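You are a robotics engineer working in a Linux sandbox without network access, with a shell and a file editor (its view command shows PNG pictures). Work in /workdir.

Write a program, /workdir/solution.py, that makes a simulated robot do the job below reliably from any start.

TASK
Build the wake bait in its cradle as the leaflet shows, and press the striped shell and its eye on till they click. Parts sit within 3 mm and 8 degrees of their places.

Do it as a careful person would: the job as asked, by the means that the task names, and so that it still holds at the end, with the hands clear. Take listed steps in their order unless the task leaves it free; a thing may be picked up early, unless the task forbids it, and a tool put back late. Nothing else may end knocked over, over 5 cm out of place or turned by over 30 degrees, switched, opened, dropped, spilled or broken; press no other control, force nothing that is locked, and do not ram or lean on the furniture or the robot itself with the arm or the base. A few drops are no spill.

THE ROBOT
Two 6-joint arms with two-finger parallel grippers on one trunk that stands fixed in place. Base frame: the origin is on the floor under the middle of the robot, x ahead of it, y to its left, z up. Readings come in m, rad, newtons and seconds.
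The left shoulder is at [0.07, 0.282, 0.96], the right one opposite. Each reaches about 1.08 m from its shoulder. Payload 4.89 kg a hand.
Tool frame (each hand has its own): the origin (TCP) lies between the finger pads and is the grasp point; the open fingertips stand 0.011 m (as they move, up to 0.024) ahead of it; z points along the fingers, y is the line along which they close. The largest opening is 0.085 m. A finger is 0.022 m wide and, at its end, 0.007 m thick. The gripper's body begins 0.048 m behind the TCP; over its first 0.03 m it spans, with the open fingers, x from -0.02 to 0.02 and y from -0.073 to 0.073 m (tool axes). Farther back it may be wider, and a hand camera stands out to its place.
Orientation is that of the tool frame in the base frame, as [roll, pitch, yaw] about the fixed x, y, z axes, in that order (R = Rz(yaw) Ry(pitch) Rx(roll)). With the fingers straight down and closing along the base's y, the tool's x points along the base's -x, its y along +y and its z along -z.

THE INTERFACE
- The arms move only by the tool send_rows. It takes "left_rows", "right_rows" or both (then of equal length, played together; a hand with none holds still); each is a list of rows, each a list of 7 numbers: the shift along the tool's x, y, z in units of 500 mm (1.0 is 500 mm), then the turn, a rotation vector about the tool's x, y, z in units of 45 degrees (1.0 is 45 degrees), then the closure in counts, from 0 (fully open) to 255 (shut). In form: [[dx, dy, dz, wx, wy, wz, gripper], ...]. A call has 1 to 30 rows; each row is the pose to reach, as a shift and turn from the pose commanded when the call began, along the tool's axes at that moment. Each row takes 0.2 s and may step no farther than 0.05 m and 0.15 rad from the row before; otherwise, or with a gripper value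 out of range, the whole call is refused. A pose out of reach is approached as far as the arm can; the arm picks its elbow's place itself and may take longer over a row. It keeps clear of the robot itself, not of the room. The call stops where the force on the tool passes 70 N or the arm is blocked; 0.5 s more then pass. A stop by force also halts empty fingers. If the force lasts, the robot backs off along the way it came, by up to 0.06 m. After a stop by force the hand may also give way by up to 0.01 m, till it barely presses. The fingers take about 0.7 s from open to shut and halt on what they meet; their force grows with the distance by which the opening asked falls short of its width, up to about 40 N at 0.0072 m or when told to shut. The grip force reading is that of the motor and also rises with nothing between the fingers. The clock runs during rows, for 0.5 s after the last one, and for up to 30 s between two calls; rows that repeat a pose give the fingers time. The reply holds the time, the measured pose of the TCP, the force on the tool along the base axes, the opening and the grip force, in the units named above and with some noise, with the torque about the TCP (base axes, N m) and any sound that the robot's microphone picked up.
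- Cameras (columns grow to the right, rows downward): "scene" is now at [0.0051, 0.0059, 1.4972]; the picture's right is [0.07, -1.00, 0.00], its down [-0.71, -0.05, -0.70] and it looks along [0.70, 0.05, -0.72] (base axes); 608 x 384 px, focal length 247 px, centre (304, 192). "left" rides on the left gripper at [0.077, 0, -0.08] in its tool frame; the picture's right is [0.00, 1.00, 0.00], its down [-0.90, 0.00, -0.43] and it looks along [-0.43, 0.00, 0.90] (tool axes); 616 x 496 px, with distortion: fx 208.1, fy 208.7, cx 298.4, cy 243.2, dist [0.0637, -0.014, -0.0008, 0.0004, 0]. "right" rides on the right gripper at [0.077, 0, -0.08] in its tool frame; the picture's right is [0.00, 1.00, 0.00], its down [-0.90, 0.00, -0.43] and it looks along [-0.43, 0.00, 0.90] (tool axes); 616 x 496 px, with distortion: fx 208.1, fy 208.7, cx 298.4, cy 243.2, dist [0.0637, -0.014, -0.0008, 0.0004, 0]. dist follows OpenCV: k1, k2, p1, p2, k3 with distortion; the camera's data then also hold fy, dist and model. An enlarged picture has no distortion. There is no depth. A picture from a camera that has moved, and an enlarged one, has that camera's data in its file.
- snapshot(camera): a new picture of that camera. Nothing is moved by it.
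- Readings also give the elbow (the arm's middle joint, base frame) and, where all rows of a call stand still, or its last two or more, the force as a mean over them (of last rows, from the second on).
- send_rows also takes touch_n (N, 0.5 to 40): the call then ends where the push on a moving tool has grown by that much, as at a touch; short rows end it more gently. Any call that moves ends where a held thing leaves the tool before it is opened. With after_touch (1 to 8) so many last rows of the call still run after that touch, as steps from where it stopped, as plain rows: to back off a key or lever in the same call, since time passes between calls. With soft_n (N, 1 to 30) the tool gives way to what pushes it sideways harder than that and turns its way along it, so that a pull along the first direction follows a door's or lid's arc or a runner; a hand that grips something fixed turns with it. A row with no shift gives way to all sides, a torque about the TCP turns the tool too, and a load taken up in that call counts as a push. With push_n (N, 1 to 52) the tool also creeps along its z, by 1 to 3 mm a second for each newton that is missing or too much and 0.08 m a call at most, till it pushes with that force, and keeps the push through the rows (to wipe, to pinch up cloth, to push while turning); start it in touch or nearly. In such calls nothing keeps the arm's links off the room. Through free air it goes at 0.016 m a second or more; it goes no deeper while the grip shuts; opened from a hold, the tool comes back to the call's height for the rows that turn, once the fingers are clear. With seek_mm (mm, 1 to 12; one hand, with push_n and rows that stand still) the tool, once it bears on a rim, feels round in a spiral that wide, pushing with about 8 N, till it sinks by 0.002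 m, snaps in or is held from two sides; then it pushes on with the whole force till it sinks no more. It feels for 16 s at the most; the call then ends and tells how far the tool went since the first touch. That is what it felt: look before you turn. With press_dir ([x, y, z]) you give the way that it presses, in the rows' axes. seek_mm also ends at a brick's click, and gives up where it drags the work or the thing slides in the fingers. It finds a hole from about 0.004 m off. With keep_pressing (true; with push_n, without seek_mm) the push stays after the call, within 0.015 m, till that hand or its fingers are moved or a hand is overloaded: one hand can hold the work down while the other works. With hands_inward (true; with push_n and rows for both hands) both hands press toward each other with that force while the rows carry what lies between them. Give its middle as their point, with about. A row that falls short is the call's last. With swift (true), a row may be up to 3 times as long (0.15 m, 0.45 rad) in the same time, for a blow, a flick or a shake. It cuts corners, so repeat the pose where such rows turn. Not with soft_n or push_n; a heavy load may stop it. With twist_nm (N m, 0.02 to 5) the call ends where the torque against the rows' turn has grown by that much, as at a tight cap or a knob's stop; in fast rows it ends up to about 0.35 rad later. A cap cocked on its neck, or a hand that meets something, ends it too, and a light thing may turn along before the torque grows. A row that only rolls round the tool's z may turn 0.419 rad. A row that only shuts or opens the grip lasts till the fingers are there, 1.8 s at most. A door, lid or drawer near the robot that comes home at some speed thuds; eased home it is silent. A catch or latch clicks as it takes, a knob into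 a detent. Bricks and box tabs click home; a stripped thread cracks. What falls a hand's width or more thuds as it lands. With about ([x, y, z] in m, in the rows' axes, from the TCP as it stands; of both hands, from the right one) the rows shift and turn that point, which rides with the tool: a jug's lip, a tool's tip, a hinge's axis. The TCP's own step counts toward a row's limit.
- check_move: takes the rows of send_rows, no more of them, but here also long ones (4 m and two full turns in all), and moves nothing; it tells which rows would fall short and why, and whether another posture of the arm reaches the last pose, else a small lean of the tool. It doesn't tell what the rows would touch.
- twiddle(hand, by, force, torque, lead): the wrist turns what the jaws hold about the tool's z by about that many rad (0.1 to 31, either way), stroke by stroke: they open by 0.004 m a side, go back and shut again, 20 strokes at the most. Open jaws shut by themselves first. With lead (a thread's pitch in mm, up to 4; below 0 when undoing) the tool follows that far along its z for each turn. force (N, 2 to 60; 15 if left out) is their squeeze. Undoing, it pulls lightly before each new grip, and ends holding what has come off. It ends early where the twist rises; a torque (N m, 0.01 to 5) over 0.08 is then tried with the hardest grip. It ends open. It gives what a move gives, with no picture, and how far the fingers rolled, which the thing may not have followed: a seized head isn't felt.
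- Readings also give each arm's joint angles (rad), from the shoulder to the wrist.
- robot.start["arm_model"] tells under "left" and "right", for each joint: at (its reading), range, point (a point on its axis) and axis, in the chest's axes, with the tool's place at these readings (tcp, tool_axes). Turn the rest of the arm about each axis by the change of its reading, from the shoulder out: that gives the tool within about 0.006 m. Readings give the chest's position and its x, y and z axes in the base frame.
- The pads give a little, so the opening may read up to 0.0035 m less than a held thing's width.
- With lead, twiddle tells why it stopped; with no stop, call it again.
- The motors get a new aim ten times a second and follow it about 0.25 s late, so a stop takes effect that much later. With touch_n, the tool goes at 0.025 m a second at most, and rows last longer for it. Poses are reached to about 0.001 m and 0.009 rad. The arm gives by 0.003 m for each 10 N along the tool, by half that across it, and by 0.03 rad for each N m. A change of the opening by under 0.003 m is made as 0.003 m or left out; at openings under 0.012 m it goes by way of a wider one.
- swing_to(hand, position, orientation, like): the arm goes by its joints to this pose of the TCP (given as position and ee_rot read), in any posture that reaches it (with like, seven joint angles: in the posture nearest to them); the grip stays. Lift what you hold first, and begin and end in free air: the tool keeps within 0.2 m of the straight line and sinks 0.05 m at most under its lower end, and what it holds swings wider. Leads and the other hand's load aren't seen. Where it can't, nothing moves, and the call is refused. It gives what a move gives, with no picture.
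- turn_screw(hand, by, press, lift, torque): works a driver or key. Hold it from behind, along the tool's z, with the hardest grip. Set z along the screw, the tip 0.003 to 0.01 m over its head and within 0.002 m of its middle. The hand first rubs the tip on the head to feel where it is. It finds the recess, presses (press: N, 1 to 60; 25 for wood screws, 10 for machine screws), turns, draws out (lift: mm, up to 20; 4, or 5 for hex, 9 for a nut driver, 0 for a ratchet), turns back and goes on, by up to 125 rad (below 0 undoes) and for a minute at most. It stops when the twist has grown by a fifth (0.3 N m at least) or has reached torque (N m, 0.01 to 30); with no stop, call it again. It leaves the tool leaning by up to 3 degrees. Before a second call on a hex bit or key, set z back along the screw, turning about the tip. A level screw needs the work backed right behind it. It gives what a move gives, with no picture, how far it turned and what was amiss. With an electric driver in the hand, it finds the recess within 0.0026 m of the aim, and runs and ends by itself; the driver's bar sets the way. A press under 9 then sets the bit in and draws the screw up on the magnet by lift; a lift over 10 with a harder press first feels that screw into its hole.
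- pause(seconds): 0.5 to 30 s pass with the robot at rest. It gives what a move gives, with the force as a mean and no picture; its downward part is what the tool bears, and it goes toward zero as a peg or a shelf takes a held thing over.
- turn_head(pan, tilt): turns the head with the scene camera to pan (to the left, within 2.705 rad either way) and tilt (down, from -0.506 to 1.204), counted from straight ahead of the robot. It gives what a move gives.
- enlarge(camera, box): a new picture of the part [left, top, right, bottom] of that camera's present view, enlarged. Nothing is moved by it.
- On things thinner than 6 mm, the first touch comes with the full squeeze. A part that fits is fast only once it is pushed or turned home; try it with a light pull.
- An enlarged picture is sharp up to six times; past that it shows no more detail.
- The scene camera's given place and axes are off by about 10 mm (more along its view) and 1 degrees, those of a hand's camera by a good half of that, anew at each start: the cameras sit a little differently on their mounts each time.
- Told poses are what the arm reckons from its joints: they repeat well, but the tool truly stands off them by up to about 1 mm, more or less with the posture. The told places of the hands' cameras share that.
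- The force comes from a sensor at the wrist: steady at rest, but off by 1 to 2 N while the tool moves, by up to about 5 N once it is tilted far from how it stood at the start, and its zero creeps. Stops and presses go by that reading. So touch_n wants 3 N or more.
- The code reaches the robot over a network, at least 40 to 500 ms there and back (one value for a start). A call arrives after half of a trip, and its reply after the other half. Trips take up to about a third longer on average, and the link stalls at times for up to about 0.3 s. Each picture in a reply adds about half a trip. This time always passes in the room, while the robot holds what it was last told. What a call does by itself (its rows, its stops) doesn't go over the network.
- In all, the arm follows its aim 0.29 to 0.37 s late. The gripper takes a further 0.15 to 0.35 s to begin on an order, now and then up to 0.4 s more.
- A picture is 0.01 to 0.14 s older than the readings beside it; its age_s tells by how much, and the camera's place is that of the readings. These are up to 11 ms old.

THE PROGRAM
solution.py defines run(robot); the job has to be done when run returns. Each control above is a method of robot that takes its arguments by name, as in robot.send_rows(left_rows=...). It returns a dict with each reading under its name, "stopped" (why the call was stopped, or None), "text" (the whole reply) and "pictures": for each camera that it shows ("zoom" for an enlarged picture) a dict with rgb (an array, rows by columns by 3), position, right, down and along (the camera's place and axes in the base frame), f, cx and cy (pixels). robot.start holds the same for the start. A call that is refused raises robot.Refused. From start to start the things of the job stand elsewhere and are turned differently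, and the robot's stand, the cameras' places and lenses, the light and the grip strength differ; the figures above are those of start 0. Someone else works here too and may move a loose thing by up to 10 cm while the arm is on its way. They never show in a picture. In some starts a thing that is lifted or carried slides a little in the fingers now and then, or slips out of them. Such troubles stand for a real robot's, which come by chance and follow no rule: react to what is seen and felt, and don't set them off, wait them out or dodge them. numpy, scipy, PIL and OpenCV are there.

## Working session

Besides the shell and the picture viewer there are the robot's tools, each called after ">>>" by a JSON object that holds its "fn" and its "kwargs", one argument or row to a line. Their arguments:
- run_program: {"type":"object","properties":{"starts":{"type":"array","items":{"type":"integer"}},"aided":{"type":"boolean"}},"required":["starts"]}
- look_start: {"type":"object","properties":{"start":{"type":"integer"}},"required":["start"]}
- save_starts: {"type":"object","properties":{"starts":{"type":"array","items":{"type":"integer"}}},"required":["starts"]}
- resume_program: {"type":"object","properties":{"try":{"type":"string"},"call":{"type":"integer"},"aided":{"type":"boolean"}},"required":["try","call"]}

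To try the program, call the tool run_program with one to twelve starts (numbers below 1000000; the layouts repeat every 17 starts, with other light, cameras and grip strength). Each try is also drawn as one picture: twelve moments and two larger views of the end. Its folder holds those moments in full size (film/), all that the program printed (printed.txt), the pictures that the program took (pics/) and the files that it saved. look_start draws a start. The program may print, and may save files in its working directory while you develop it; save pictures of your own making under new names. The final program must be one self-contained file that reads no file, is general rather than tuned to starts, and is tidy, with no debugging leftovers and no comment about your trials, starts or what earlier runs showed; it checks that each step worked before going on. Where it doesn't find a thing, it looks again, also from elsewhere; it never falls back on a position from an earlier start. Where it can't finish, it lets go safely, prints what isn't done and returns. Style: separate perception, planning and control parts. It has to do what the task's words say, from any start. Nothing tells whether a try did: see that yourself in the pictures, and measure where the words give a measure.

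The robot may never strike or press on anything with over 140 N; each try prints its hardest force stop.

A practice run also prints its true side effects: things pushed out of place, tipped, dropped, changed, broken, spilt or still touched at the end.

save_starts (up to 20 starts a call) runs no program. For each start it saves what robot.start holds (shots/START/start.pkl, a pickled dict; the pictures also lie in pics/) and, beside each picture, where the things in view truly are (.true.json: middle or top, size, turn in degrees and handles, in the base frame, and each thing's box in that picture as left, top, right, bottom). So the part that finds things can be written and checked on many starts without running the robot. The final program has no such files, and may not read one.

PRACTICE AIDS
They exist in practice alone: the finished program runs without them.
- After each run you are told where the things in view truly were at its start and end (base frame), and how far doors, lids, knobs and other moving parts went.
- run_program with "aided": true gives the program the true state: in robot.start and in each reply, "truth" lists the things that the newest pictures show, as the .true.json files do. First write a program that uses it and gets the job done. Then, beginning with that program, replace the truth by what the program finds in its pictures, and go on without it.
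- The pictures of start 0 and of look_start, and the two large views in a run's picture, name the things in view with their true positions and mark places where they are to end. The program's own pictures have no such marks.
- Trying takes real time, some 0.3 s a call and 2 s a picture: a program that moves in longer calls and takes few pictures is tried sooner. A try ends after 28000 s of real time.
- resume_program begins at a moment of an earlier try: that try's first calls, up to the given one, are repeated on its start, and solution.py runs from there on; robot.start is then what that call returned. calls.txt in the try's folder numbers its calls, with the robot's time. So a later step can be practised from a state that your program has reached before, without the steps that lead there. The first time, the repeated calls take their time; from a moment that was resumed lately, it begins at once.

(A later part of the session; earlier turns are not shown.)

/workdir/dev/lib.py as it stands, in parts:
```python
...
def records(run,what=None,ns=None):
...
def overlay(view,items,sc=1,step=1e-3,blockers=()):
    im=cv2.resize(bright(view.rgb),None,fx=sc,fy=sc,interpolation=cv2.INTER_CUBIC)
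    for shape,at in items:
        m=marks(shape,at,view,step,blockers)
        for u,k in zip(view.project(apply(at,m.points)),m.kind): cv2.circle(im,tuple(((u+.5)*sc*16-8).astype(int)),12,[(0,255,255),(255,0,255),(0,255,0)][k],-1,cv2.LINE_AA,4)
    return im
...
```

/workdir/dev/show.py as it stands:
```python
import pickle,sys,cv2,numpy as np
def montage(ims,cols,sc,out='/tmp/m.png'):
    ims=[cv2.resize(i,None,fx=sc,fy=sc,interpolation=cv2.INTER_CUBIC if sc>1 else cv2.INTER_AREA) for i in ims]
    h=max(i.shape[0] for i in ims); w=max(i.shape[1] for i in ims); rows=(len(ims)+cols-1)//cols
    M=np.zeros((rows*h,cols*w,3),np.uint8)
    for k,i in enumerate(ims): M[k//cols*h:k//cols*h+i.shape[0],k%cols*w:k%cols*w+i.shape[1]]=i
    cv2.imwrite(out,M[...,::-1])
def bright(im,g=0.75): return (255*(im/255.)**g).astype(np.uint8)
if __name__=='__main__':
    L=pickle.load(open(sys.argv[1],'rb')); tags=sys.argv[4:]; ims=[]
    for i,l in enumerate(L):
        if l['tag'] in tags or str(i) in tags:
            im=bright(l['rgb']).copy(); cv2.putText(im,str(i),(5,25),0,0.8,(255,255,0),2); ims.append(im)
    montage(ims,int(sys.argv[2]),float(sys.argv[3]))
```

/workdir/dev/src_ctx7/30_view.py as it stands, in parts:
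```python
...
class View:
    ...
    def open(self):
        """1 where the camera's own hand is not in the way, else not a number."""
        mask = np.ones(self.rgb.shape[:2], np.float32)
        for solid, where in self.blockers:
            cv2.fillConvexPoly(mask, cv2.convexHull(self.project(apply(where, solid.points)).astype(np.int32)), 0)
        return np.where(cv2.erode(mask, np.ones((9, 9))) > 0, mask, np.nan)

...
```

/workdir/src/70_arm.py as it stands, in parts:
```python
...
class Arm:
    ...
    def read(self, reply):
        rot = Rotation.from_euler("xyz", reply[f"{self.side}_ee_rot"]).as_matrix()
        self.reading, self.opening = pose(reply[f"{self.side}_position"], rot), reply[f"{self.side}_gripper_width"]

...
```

```bash
cd /workdir; cat > /tmp/a.py <<'EOF'
exec(open('/workdir/dev/lib.py').read())
ims=[]
for r in records('028_start3',['in_hand','sits','approach'],[196,201,1435,1473,1477,1479,1489,1505]):
    ims.append(overlay(r['views'][0],[(r['shape'],r['pose'])]))
for r in records('028_start3',['close'],[124]):
    ims+=[overlay(v,[]) for v in r['views']]
montage(ims,4,0.75)
EOF
python3 /tmp/a.py
```

```text
(no output)
```

View /tmp/m.png

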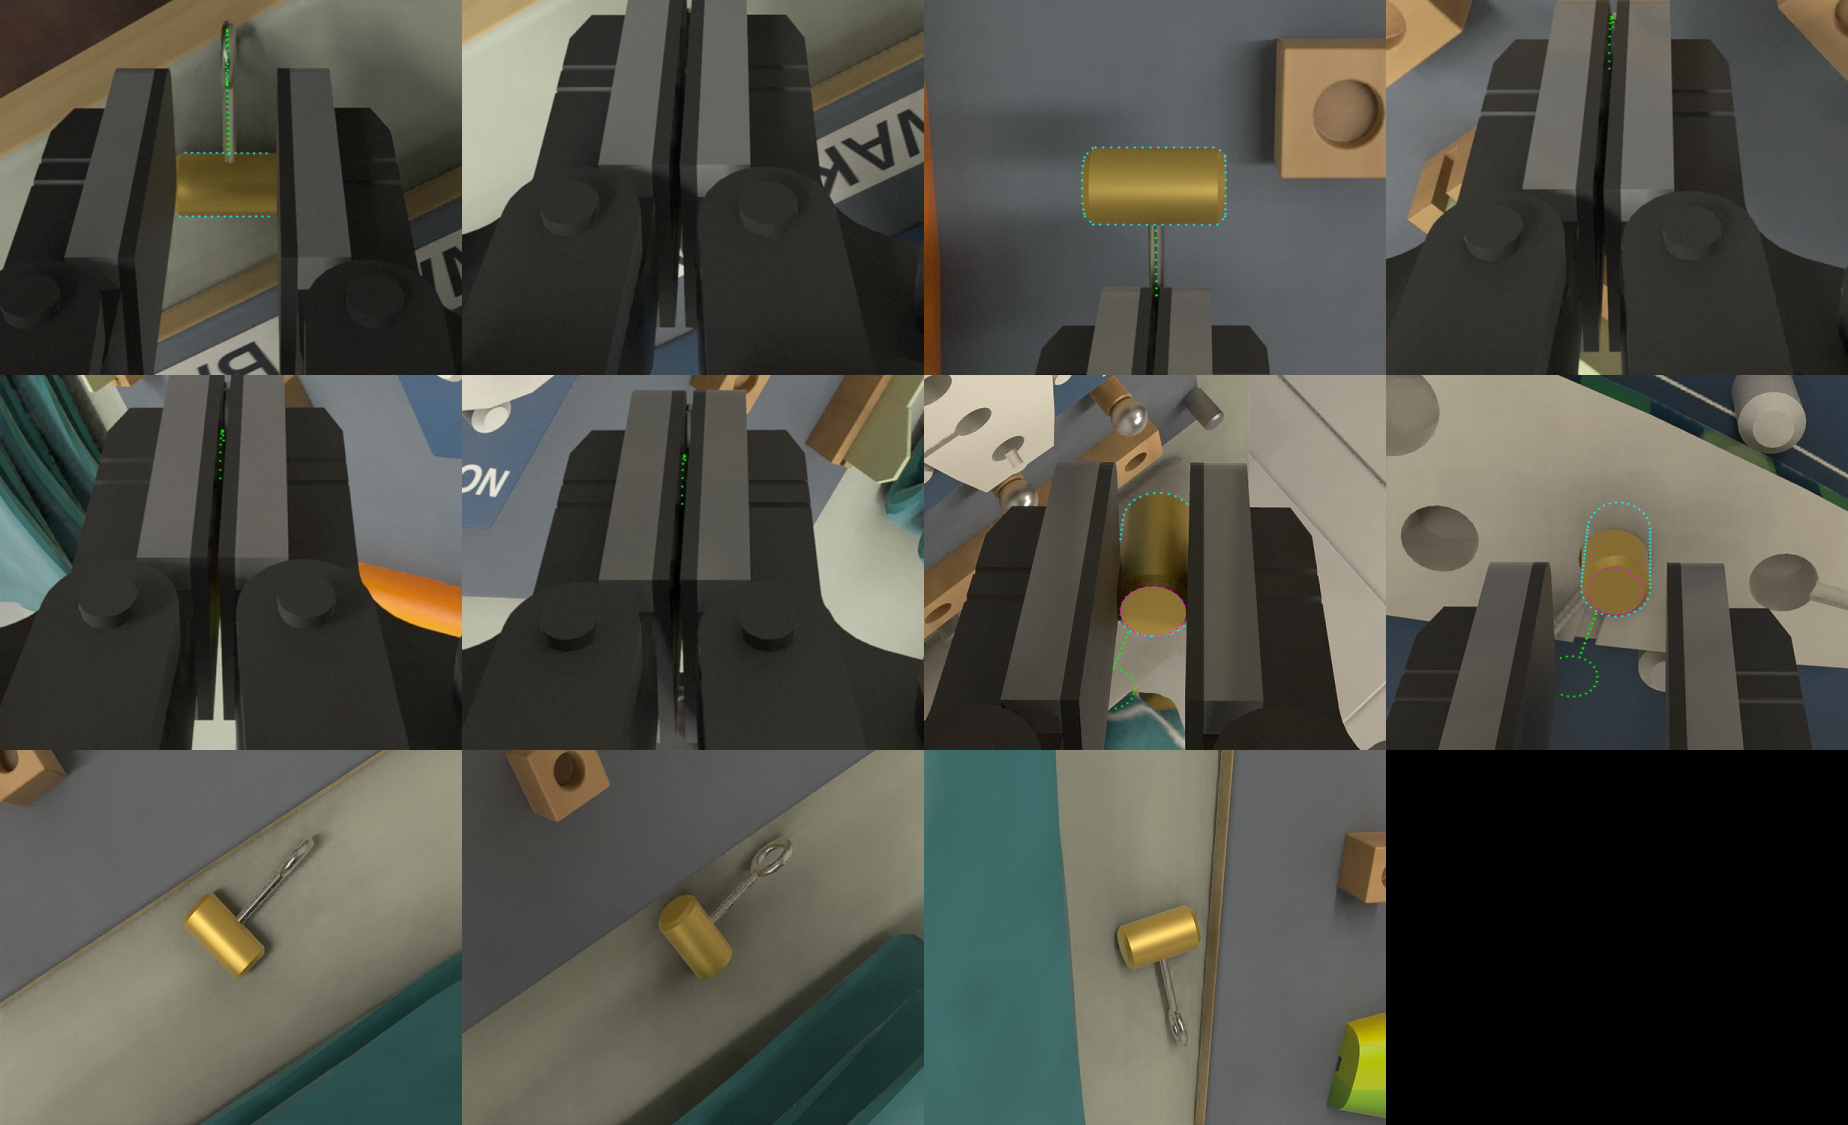

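```bash
cd /workdir; f(){ grep -v "jaws\|hints\|large" runs/028_start$1/trace.txt | cut -c1-185 | awk -F'[][]' -v a=$2 -v b=$3 '$2+0>=a && $2+0<=b'; }; grep -n '!!' runs/028_start{0,5,8}/trace.txt | cut -c1-130; echo; f 5 380 640 | grep -v "fit confirm"
```

```text
runs/028_start0/trace.txt:152:[ 304    75] !! no hand gets at the slug
runs/028_start0/trace.txt:162:[ 351    99] !! no hand gets at the slug
runs/028_start0/trace.txt:176:[ 404   145] !! pick Trouble the slug is not where it was
runs/028_start5/trace.txt:140:[ 290    68] !! pick Slip a part slipped out of the left hand
runs/028_start5/trace.txt:224:[ 402    79] !! set_down Slip a part slipped out of the right hand
runs/028_start5/trace.txt:240:[ 454   100] !! rake Trouble the lip is not where it was
runs/028_start5/trace.txt:276:[ 577   154] !! rake Trouble the lip is not where it was
runs/028_start5/trace.txt:298:[ 644   182] !! rake Trouble the lip is not where it was
runs/028_start5/trace.txt:306:[ 654   184] !! rake Trouble the lip is not where it was
runs/028_start5/trace.txt:328:[ 721   209] !! rake Trouble the lip is not where it was
runs/028_start5/trace.txt:364:[ 843   264] !! rake Trouble the lip is not where it was
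runs/028_start5/trace.txt:372:[ 853   266] !! rake Trouble the lip is not where it was
runs/028_start5/trace.txt:394:[ 919   295] !! rake Trouble the lip is not where it was
runs/028_start8/trace.txt:120:[ 265   101] !! pick Slip a part slipped out of the left hand
runs/028_start8/trace.txt:140:[ 292   104] !! pick Trouble there is no free way for the hand
runs/028_start8/trace.txt:141:[ 292   104] !! there is no free way for the hand
runs/028_start8/trace.txt:197:[ 374   122] !! pick Trouble the slug is not where it was

[ 383    78]    in hand ball 0.88 [ 8.3 -0.5 21.7] rpy [-180.    -0.4  180. ] change [-0.17 -0.52 -0.07] [-0.   0.4 -0. ] TRUE e1.5 t1
[ 383    78]    plan from_hand 0 route[L put(lean -1/0 yaw -30 w14 o18)]
[ 383    78] insert left <rear ball> (lean -1/0 yaw -30 w14 o18)
[ 385    78]    in hand ball 0.84 [ 8.4 -0.5 21.6] rpy [-180.    -0.7 -180. ] change [ 0.05 -0.   -0.08] [-0.   0.2  0. ] TRUE e1.5 t6
[ 386    78]    fit refit_base pocketed shell 0.97 moved [0.4 1.2 0.2] rpy [ 2.4 -0.1 -0. ] 
[ 390    78]    lower touch False F [-0.4, -0.3, 0.5] part-seat [0.11 0.09 4.  ]
[ 393    78]    fit sits ball 0.97 moved [-0.2 -0.1 -0.6] rpy [0. 0. 0.] TRUE e2.1 t12
[ 393    78] BUILT rear ball
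[ 393    78]    plan from_bench lip@[ 780. -171.  768.] (0.25 route[R pick(lean 0/0 yaw 0 w3 o14) put(lean -2/0 yaw 0 w3 o7)])
[ 393    78] pick right lip@[ 780. -171.  768.] (lean 0/0 yaw 0 w3 o14)
[ 396    79]    fit approach lip 0.95 moved [ 1.24 -0.83  0.09] TRUE e1.8 t0
[ 401    79]    in hand lip 0.94 [-11.8  -0.4  26.3] rpy [-179.9   -0.7  -90.7] change [-0.15 -0.4  -0.13] [-0.7 -0.1 -0.7] TRUE e1.7 t1
[ 401    79]    plan from_hand 1 route[R]
[ 401    79] set_down right
[ 402    79]    STOPPED stopped in row 14 (right hand): the held thing left the tool; the commanded pose is now the measured one
[ 402    79] !! set_down Slip a part slipped out of the right hand
[ 402    79] write_off right
[ 402    79] find_again lip@[ 872. -107.  767.]
[ 409    82]    close [ 872. -107.  767.] lip nothing
[ 409    82] take_stock
[ 450    99]    close [ 859. -145.  752.] lip 0.51/0.80=0.405 [ 859.5 -145.7  750.2] rpy [-56.   87.8 168.2] TRUE e2.2 t90
[ 450    99]    missing [] rss 648
[ 450    99]    plan from_bench lip@[ 859. -146.  750.] (inf None)
[ 450   100]    plan rake lip@[ 859. -146.  750.] (1.60 (1 (lean 14/0 yaw 168 w0 o0) [-53.  11.   0.]))
[ 450   100] rake right lip@[ 859. -146.  750.] (lean 14/0 yaw 168 w0 o0) [-53.  11.   0.]
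[ 454   100]    fit approach lip 0.00 moved [0. 0. 0.] TRUE e2.2 t90
[ 454   100] !! rake Trouble the lip is not where it was
[ 454   100] find_again lip@[ 859. -146.  750.]
[ 461   101]    plan from_bench lip@[ 860. -145.  750.] (inf None)
[ 461   101]    plan rake lip@[ 860. -145.  750.] (1.44 (1 (lean -14/0 yaw -2 w0 o0) [-44.   2.   0.]))
[ 461   101] rake right lip@[ 860. -145.  750.] (lean -14/0 yaw -2 w0 o0) [-44.   2.   0.]
[ 464   102]    fit approach lip 0.81 moved [-0.18 -0.57  0.47] TRUE e2.6 t90
[ 469   102] find_again lip@[ 815. -144.  751.]
[ 476   104]    close [ 815. -144.  751.] lip nothing
[ 476   104] take_stock
[ 517   124]    close [ 859. -145.  751.] lip 0.51/0.86=0.432 [ 859.6 -145.1  750.7] rpy [ -15.2   88.8 -149.7] TRUE e2.0 t90
[ 517   125]    missing [] rss 648
[ 517   125]    plan from_bench lip@[ 860. -145.  751.] (inf None)
[ 517   125]    plan rake lip@[ 860. -145.  751.] (1.65 (1 (lean -14/0 yaw 0 w0 o0) [-44.  -0.   0.]))
[ 517   125] rake right lip@[ 860. -145.  751.] (lean -14/0 yaw 0 w0 o0) [-44.  -0.   0.]
[ 520   126]    fit approach lip 0.87 moved [-0.28 -0.5   0.5 ] TRUE e2.4 t90
[ 525   126] find_again lip@[ 815. -146.  751.]
[ 532   128]    close [ 815. -146.  751.] lip nothing
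[ 532   128] take_stock
[ 573   153]    close [ 859. -146.  751.] lip 0.50/0.83=0.418 [ 859.7 -145.4  750.1] rpy [-67.6  87.  157.7] TRUE e2.2 t90
[ 573   153]    missing [] rss 648
[ 573   153]    plan from_bench lip@[ 860. -145.  750.] (inf None)
[ 573   153]    plan rake lip@[ 860. -145.  750.] (1.13 (1 (lean 15/0 yaw 172 w0 o0) [-54.   7.   0.]))
[ 573   153] rake right lip@[ 860. -145.  750.] (lean 15/0 yaw 172 w0 o0) [-54.   7.   0.]
[ 577   154]    fit approach lip 0.00 moved [0. 0. 0.] TRUE e2.2 t90
[ 577   154] !! rake Trouble the lip is not where it was
[ 577   154] find_again lip@[ 860. -145.  750.]
[ 584   155]    plan from_bench lip@[ 860. -145.  750.] (inf None)
[ 584   155]    plan rake lip@[ 860. -145.  750.] (1.62 (1 (lean -14/0 yaw 0 w0 o0) [-44.  -0.   0.]))
[ 584   155] rake right lip@[ 860. -145.  750.] (lean -14/0 yaw 0 w0 o0) [-44.  -0.   0.]
[ 587   155]    fit approach lip 0.83 moved [-0.26 -0.5   0.62] TRUE e2.6 t90
[ 592   156] find_again lip@[ 815. -146.  751.]
[ 599   158]    close [ 815. -146.  751.] lip nothing
[ 599   158] take_stock
[ 640   181]    close [ 859. -145.  751.] lip 0.51/0.81=0.411 [ 859.7 -145.2  750.2] rpy [-68.5  86.9 156.8] TRUE e2.1 t90
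[ 640   181]    missing [] rss 648
[ 640   182]    plan from_bench lip@[ 860. -145.  750.] (inf None)
[ 640   182]    plan rake lip@[ 860. -145.  750.] (1.18 (1 (lean 14/0 yaw 171 w0 o0) [-54.   8.   0.]))
[ 640   182] rake right lip@[ 860. -145.  750.] (lean 14/0 yaw 171 w0 o0) [-54.   8.   0.]
```

```bash
cd /workdir; ls; wc -l src/*; cat src/10_head.py src/15_solid.py src/20_hand.py src/25_kit.py
```

```text
dev
pics
runs
shots
solution.py
src
start0
   146 src/10_head.py
    76 src/15_solid.py
    66 src/20_hand.py
   129 src/25_kit.py
   126 src/30_view.py
   165 src/34_fit.py
    68 src/36_bench.py
   182 src/38_parts.py
   150 src/40_world.py
   159 src/50_kin.py
   150 src/55_grips.py
   247 src/58_routes.py
   124 src/70_arm.py
    58 src/80_crew.py
   232 src/82_survey.py
   182 src/86_fitter.py
   115 src/90_job.py
  2375 total
"""Build the wake bait in its cradle, in the order of the leaflet.

The file has five parts: geometry and the kit's measures, perception, planning, control, and the job.
Lengths are in metres; a pose is a 4x4 matrix in the base frame unless its name says otherwise.
"""
import collections
import contextlib
import functools
import itertools
from dataclasses import dataclass, replace

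import cv2
import numpy as np
from scipy import ndimage
from scipy.linalg import block_diag
from scipy.optimize import least_squares
from scipy.spatial import ConvexHull, cKDTree
from scipy.spatial.transform import Rotation

# ======================================================================================
# Geometry
# ======================================================================================

MM = 1e-3
X, Y, Z = np.eye(3)


class Trouble(Exception):
    """A step did not work."""


class Surprise(Trouble):
    """The bench is not as it was last seen."""


def unit(v):
    v = np.asarray(v, float)
    return v / np.maximum(np.linalg.norm(v, axis=-1, keepdims=True), 1e-12)


def pose(p=(0, 0, 0), rot=np.eye(3)):
    p, rot = np.asarray(p, float), np.asarray(rot, float)
    out = np.zeros(np.broadcast_shapes(p.shape[:-1], rot.shape[:-2]) + (4, 4))
    out[..., :3, :3], out[..., :3, 3], out[..., 3, 3] = rot, p, 1
    return out


def shift(x=0.0, y=0.0, z=0.0):
    return pose([x, y, z])


def turn(axis, angle=1.0):
    vec = np.asarray(angle, float)[..., None] * np.asarray(axis, float)
    return pose(rot=Rotation.from_rotvec(vec.reshape(-1, 3)).as_matrix().reshape(vec.shape + (3,)))


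def inv(t):
    return np.linalg.inv(t)


def place(t):
    return t[..., :3, 3]


def apply(t, points):
    return np.asarray(points) @ np.swapaxes(t[..., :3, :3], -1, -2) + (place(t) if t.ndim == 2 else place(t)[..., None, :])


def rotvec(t):
    return Rotation.from_matrix(t[..., :3, :3]).as_rotvec()


def heading(t):
    return np.arctan2(t[..., 1, 0], t[..., 0, 0])


def level(t):
    """The pose with its tilt taken out."""
    return pose(place(t), turn(Z, heading(t))[:3, :3])


def distance(a, b):
    return np.linalg.norm(place(a) - place(b), axis=-1)


def angle_between(a, b):
    return np.arccos(np.clip((unit(a) * unit(b)).sum(-1), -1, 1))


def swing(a, b):
    """The least turn that takes direction a to direction b."""
    return turn(unit(np.cross(a, b)), angle_between(a, b))


def nudged(t, step):
    """The pose shifted by step[:3] and turned about its own origin by step[3:], along the outer axes."""
    return pose(place(t) + step[:3], (turn(step[3:]) @ t)[:3, :3])


def slanted(azimuth, angle):
    """The direction that lies at an angle from straight up, toward an azimuth."""
    return np.array([np.sin(angle) * np.cos(azimuth), np.sin(angle) * np.sin(azimuth), np.cos(angle)])


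def wrap(angle):
    return (angle + np.pi) % (2 * np.pi) - np.pi


def circle(radius, centre=(0, 0, 0), n=40):
    a = np.arange(n) * 2 * np.pi / n
    return np.c_[radius * np.cos(a), radius * np.sin(a), 0 * a] + centre


def tilts(rings):
    """No turn, then rings of turns about level axes, each ring given as (angle, count)."""
    return turn(np.vstack([0 * X, *(circle(angle, n=count) for angle, count in rings)]))


def spins(count):
    return turn(Z, np.arange(count) * 2 * np.pi / count)


def pairs(first, second):
    """Every product of a pose from the first stack and one from the second."""
    return (first[:, None] @ second[None]).reshape(-1, 4, 4)


def lathe(profile, n=40):
    return np.vstack([circle(r * MM, (0, 0, z * MM), n) for r, z in profile])


def corners(xs, ys, zs):
    return np.array(list(itertools.product(xs, ys, zs)), float)


def trace(loop, step):
    """Evenly spaced points along a closed polygon, with their directions."""
    sides = np.roll(loop, -1, 0) - loop
    ends = np.cumsum(np.linalg.norm(sides, axis=1))
    count = max(8, int(ends[-1] / step))
    s = (np.arange(count) + 0.5) * ends[-1] / count
    i = np.searchsorted(ends, s)
    along = unit(sides[i])
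    return loop[i] + sides[i] - along * (ends[i] - s)[:, None], along


class Solid:
    """A convex body, given by its corner points."""

    def __init__(self, points):
        hull = ConvexHull(points)
        self.points = points[hull.vertices]
        self.planes = np.unique(hull.equations.round(6), axis=0)
        self.middle = self.points.mean(0)

    def silhouette(self, viewpoint):
        """The corner points on its outline, anticlockwise as seen from the viewpoint."""
        back = unit(viewpoint - self.middle)
        u = unit(np.cross(back, np.eye(3)[np.argmin(abs(back))]))
        rays = viewpoint - self.points
        flat = np.c_[rays @ u, rays @ np.cross(back, u)] / (rays @ back)[:, None]
        return self.points[cv2.convexHull(flat.astype(np.float32) * 1000, returnPoints=False)[:, 0]]

    def hides(self, points, viewpoint, margin=0.0):
        """Which points have this body, grown by the margin, between them and the viewpoint."""
        normals = self.planes[:, :3]
        start = points @ normals.T + self.planes[:, 3] - margin
        rate = (viewpoint - points) @ normals.T
        crossing = -start / np.where(abs(rate) < 1e-12, 1e-12, rate)
        enter = np.where(rate < 0, crossing, 0).max(1).clip(0)
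        leave = np.where(rate >= 0, crossing, 1).min(1)
        return enter < leave

    def roof(self, at, grid):
        """The cells under this body at a pose, and the height of its top over each."""
        rows, columns = np.nonzero(grid.footprint(apply(at, self.points)))
        planes = self.planes @ inv(at)
        planes = planes[planes[:, 2] > 0.05]
        flat = grid.corner + grid.cell * np.c_[columns, rows]
        return (rows, columns), (-(flat @ planes[:, :2].T + planes[:, 3]) / planes[:, 2]).min(1)


def box(xs, ys, zs):
    """A block from its bounds in millimetres."""
    return Solid(corners(xs, ys, zs) * MM)


class Grid:
    """Square cells over the bench. An image on it has x along its columns and y along its rows."""

    def __init__(self, centre, half, cell):
        self.corner, self.cell = np.asarray(centre[:2]) - half, cell
        self.size = tuple(int(n) + 1 for n in np.broadcast_to(2 * np.asarray(half) / cell, 2).round())

    def cells(self, points):
        return (points[..., :2] - self.corner) / self.cell

    def index(self, points):
        cells = self.cells(points).round().astype(int).clip(0, np.array(self.size) - 1)
        return cells[..., 1], cells[..., 0]

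    def point(self, column, row, height):
        return np.r_[self.corner + self.cell * np.array([column, row]), height]

    def around(self, mask):
        """The part of the grid that holds some cells; the whole grid if there are none."""
        column, row, *size = cv2.boundingRect(mask.astype(np.uint8))
        half = (np.array(size) - 1) * self.cell / 2
        return Grid(self.point(column, row, 0)[:2] + half, half, self.cell) if min(size) > 1 else self

    def disc(self, radius):
        n = np.arange(-int(radius / self.cell + 0.01), int(radius / self.cell + 0.01) + 1)
        return (np.hypot(n, n[:, None]) <= radius / self.cell + 0.3).astype(np.uint8)

    def footprint(self, points, margin=0.0):
        """The cells under the convex hull of some points."""
        mask = np.zeros(self.size[::-1], np.uint8)
        hull = cv2.convexHull(self.cells(points).astype(np.float32))
        cv2.fillConvexPoly(mask, (hull * 16).round().astype(np.int32), 1, shift=4)
        return cv2.dilate(mask, self.disc(margin)) > 0


# ======================================================================================
# Measures of the hand
# ======================================================================================

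FULL_OPENING = 85 * MM
DOWN = pose(rot=np.diag([-1.0, 1.0, -1.0]))
WRIST_BULGE = np.vstack([circle(0.06, n=12), circle(0.042, -0.042 * Z, 8), -0.06 * Z])


def tool_turn(yaw, lean=0.0):
    """Fingers down with the camera toward the robot, then leant (above 0 lifts the camera) and yawed."""
    return turn(Z, yaw) @ turn(Y, lean) @ DOWN


def tip_reach(opening):
    """How far the fingertips stand ahead of the tool's origin."""
    return np.sqrt(0.057 ** 2 - (opening / 2 - 0.006) ** 2) - 0.0327


def hand_blocks(opening, swept_to=None):
    """Bounds in millimetres of the blocks that enclose the hand; the pads may sweep to a smaller opening."""
    gap, tip = opening / 2 / MM, tip_reach(opening) / MM
    inner = gap if swept_to is None else swept_to / 2 / MM
    far = max(tip, tip_reach(2 * inner * MM) / MM)
    blocks = [((-20, 20), (-62, 62), (-100, -46)), ((-56, 38), (-38, 38), (-125, -82)),
              ((-40, 40), (-40, 40), (-190, -125)), ((60, 100), (-20, 20), (-120, -80))]
    for s in (1, -1):
        blocks += [((-11, 11), (s * inner, s * (gap + 7.5)), (tip - 38, far)),
                   ((-7, 7), (s * (gap + 7), s * (gap + 13.5)), (tip - 38, tip - 6)),
                   ((-15, 15), (s * gap, s * (gap + 31)), (tip - 56, tip - 39)),
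                   ((-20, 20), (s * gap, s * min(73, gap + 48)), (-80, tip - 56))]
    return blocks


def hand_solids(tool, opening):
    """The fingers and the palm as bodies that block a view."""
    return [(box(*bounds), tool) for bounds in hand_blocks(opening) if bounds[2][1] > -80]


@functools.lru_cache(maxsize=None)
def hand_points(opening_mm, sweep_mm=0):
    """Points all over the hand, and the berth that each needs because of their spacing."""
    points, berths = [], []
    for bounds in hand_blocks(opening_mm * MM, (opening_mm - sweep_mm) * MM):
        spacing, berth = (4, 0) if bounds[2][1] > -10 else (13, 5)
        lattice = corners(*(np.linspace(low, high, int(np.ceil(abs(high - low) / spacing)) + 1) for low, high in bounds))
        points.append(lattice[np.any([np.isin(lattice[:, i], bounds[i]) for i in range(3)], 0)])
        berths += [berth] * len(points[-1])
    return np.vstack(points) * MM, np.array(berths) * MM


def fingertips(width, opening):
    """Points on the ends of the fingers, shut to a width and opened; for arrays of both."""
    width, opening = np.broadcast_arrays(width, opening)
    edges = [(width / 2, tip_reach(width)), (opening / 2 + 3.5 * MM, tip_reach(opening)),
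             (opening / 2 + 7.5 * MM, tip_reach(opening)), (width / 2 + 7.5 * MM, tip_reach(width))]
    return np.stack([np.stack([0 * y + x * MM, side * y, z], -1) for y, z in edges for side in (1, -1) for x in (-11, 0, 11)], -2)


def hand_hulls(width, opening):
    """Lower and upper corners of four boxes that hold the hand: pads, body, wrist and camera."""
    tip, half = tip_reach(width) / MM, opening / 2 / MM + 13.5
    return MM * np.array([[(-11, -half, tip - 39), (11, half, tip)], [(-20, -73, -100), (20, 73, tip - 39)],
                          [(-56, -40, -190), (40, 40, -82)], [(60, -20, -120), (100, 20, -80)]])


# ======================================================================================
# Measures of the kit
# ======================================================================================

@dataclass(eq=False)
class Shape:
    """What a camera can see of a thing: convex bodies, flat rims (loop, normal), and thin bright lines."""
    name: str
    tint: str
    solids: list
    rims: tuple = ()
    lines: tuple = ()
    outlined: int = 1      # how many of the solids show their silhouette

    def bodies(self):
        """The solids, and the lines given some thickness."""
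        return self.solids + [Solid((line[:, None] + corners(*[(-1, 1)] * 3) * WIRE_RADIUS).reshape(-1, 3)) for line in self.lines]

    def bulk(self):
        """Points all over it."""
        step = max(1.5 * MM, self.size / 40)
        loops = [body.silhouette(axis) for body in self.bodies for axis in (X, Y, Z)]
        return np.vstack([trace(loop, step)[0] for loop in loops] + [loop for loop in loops if len(loop) < 9])

    def size(self):
        return np.ptp(np.vstack([body.points for body in self.bodies]), axis=0).max()


def prism(profile, half_thickness):
    return Solid(np.array([(x, y, z) for y, z in profile for x in (-half_thickness, half_thickness)]) * MM)


def plug(radius):
    """Body and end faces of a chamfered cylinder 18 mm long."""
    body = Solid(lathe([(radius - 1, -9), (radius, -8), (radius, 8), (radius - 1, 9)]))
    return body, [(circle((radius - 1) * MM, s * 9 * MM * Z), s * Z) for s in (1, -1)]


def dome(side):
    """A shell's outer body, above (1) or below (-1) its flat face."""
    a = np.linspace(0, np.pi, 17)
    across, up = np.sign(np.cos(a)) * abs(np.cos(a)) ** 0.6, np.sin(a).clip(0) ** 0.6
    return Solid(np.vstack([np.c_[0 * a + x, w * across, side * h * up] for x, w, h in STATIONS]))


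# A shell's frame lies in its flat face, x toward the tail, y toward the back. Stations: x, half width, height.
STATIONS = MM * np.array([(-95, 6, 5), (-91, 12, 9), (-82, 18, 12.5), (-65, 23, 15.5), (-40, 26, 17.3),
                          (-10, 26.5, 17.5), (20, 25, 16.8), (50, 21, 15), (75, 16.5, 12.5), (95, 12, 10)])
OUTLINE = np.vstack([STATIONS * [1, -1, 0], STATIONS[::-1] * [1, 1, 0]])
SHELL_DEPTH = STATIONS[:, 2].max()
HANGER_SEATS = [shift(x * MM, y * MM) @ turn(Z, np.radians(wire))
                for x, y, wire in ((-78, 0, 180), (-46, -8.5, -90), (52, -4, -90), (78, 0, 0))]
SLUG_SEATS = [shift(x * MM, -8.5 * MM) for x in (-22, 2, 26)]
BALL_SEATS = [shift(x * MM, 10.5 * MM) for x in (-10, -34, 14)]
POCKETS = [circle(r * MM, place(seat)) for seats, r in ((HANGER_SEATS, 5.27), (SLUG_SEATS, 5.77), (BALL_SEATS, 7.56))
           for seat in seats]
PEGS = MM * np.array([(-87.5, 21.7, 0), (-87.5, -21.7, 0), (68, 23.2, 0), (68, -23.2, 0), (101, 0, 0)])
SOCKET = np.array([-64, 7, 15.5]) * MM
PLATE_HEIGHT, BOARD_HEIGHT = 16 * MM, 8.5 * MM
USUAL_HEIGHT = 0.76                                     # of a bench: a first guess for the head's camera
FIXTURE_HEIGHT, CLUTTER_HEIGHT, LEAFLET_HEIGHT = 15 * MM, 85 * MM, 320 * MM

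POCKETED = Shape("pocketed shell", "white", [dome(-1)], [(loop, Z) for loop in (OUTLINE, *POCKETS)], outlined=0)
STRIPED = Shape("striped shell", "paint", [dome(1)], [(circle(r * MM, SOCKET), Z) for r in (2.8, 6.9)])
BOARD_EDGE = corners((-0.17, 0.17), (-0.28, 0.28), (0,))[[0, 2, 3, 1]]
BOARD = Shape("board", "board", [Solid(np.vstack([BOARD_EDGE, BOARD_EDGE - BOARD_HEIGHT * Z]))], [(BOARD_EDGE, Z)], outlined=0)
CRADLE = Shape("cradle", "blue", [box((-120, 120), (-60, 60), (-16, 0))]
               + [Solid(lathe([(5, 0), (5, 13), (3, 15)], 16) + peg) for peg in PEGS], lines=(OUTLINE + 0.6 * MM * Z,), outlined=0)
PLATE = Shape("cradle", "blue", CRADLE.solids[:1], [(corners((-0.12, 0.12), (-0.06, 0.06), (0,))[[0, 2, 3, 1]], Z)], outlined=0)
EYE_SOCKET = Shape("socket", "paint", [Solid(lathe([(7, -1), (7, 0)]) + SOCKET)], STRIPED.rims, outlined=0)
SLUG = Shape("slug", "grey", [plug(5.5)[0]], plug(5.5)[1])
BARREL = Shape("hanger", "brass", [plug(5)[0]], plug(5)[1])
WIRE_RADIUS = 0.8 * MM
WIRE = (np.array([(5.5, 0, 0), (19.5, 0, 0)]) * MM, circle(4.1 * MM, 24 * MM * X))
BARE_WIRE = Shape("hanger", "brass", BARREL.solids, lines=WIRE, outlined=0)
HANGER = Shape("hanger", "brass", BARREL.solids, BARREL.rims, WIRE)
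BALL = Shape("ball", "grey", [Solid(lathe([(7 * np.sin(a), 7 * np.cos(a)) for a in np.linspace(0.1, np.pi - 0.1, 19)], 32))])
EYE = Shape("eye", "red", [Solid(lathe([(7, -2.15), (7, 2.95), (5.8, 5.1), (3.65, 6.45)])), Solid(lathe([(2.4, -6.5), (2.4, -2.15)], 20))],
            [(circle(3.65 * MM, 6.45 * MM * Z), Z), (circle(2.4 * MM, -6.5 * MM * Z), -Z)], outlined=2)
LIP = Shape("lip", "lime", [prism([(y, s * z) for y, z in side for s in (1, -1)], 1.5)
                            for side in (((-24, 11.5), (-19, 17.5), (-9, 17.5), (6, 8)), ((6, 7.5), (22.7, 7.5), (24, 6.2)))],
            outlined=2)
FLIPS = turn(X, [0, np.pi])
SYMMETRIES = {POCKETED: spins(1), STRIPED: spins(1), HANGER: FLIPS, SLUG: pairs(spins(24), FLIPS), EYE: spins(24),
              LIP: turn(Y, [0, np.pi]), BALL: pairs(tilts(((0.25, 8), (0.5, 12))), spins(24))}

SHELLS = (POCKETED, STRIPED)
AXES = {BALL: 0 * Z[None], SLUG: Z[None], EYE: Z[None]}     # the directions that count, for parts that are round
LEADING_POINTS = {shape: MM * np.array(points) for shape, points in (
    (POCKETED, [(-85, 0, 0), (70, 0, 0)]), (STRIPED, [(-75, 0, 0), (70, 0, 0)]), (HANGER, [(0, 0, -9), (12, 0, 0)]),
    (SLUG, [(0, 0, -9)]), (BALL, [(0, 0, 0)]), (LIP, [(0, 8, -7.5), (0, 24, -7.5)]), (EYE, [(0, 0, -6.5)]))}


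def askew(shape, first, second):
    """The angle by which two poses of a shape differ, its symmetries left aside."""
    axes, turns = AXES.get(shape, np.eye(3)), (inv(first) @ second @ SYMMETRIES[shape])[:, :3, :3]
    return np.linalg.norm(axes @ turns - axes, axis=2).max(1).min()


@dataclass(eq=False)
class Step:
    """One part of the lure, with its seat in the frame of the pocketed shell."""
    name: str
    shape: Shape
    seat: np.ndarray
    entry: float                # height over its seat at which it meets what it goes into
    sunk: float                 # height over its seat below which it is in
    drop: float = 0.0           # how far it may fall into its seat when let go
    floor: float = 0.0          # level in the shell's frame that the fingertips stay above
    crown: np.ndarray = None    # where it is pressed, in the shell's frame


STEPS = [
    Step("pocketed shell", POCKETED, shift(), 15 * MM, 3.5 * MM, floor=-SHELL_DEPTH),
    *(Step(f"{name} hanger", HANGER, seat, 9 * MM, 5 * MM, 3 * MM)
      for name, seat in zip(("nose", "front belly", "rear belly", "tail"), HANGER_SEATS)),
    *(Step(f"{name} slug", SLUG, seat, 9 * MM, 5 * MM, 3 * MM) for name, seat in zip(("front", "middle", "rear"), SLUG_SEATS)),
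    *(Step(f"{name} ball", BALL, shift(z=0.7 * MM) @ seat, 7 * MM, 6 * MM, 4.5 * MM)
      for name, seat in zip(("middle", "front", "rear"), BALL_SEATS)),
    Step("diving lip", LIP, shift(-63 * MM, -31.5 * MM, MM), 6.5 * MM, 2.5 * MM),
    Step("striped shell", STRIPED, shift(), 9 * MM, 2.5 * MM, crown=np.array([-10 * MM, 0, SHELL_DEPTH])),
    Step("eye", EYE, pose(SOCKET + 2.5 * MM * Z), 3 * MM, 1.2 * MM, floor=SOCKET[2] + 0.5 * MM, crown=SOCKET + 9 * MM * Z),
]
LOWER_SHELL, UPPER_SHELL = (step for step in STEPS if step.shape in (POCKETED, STRIPED))
```

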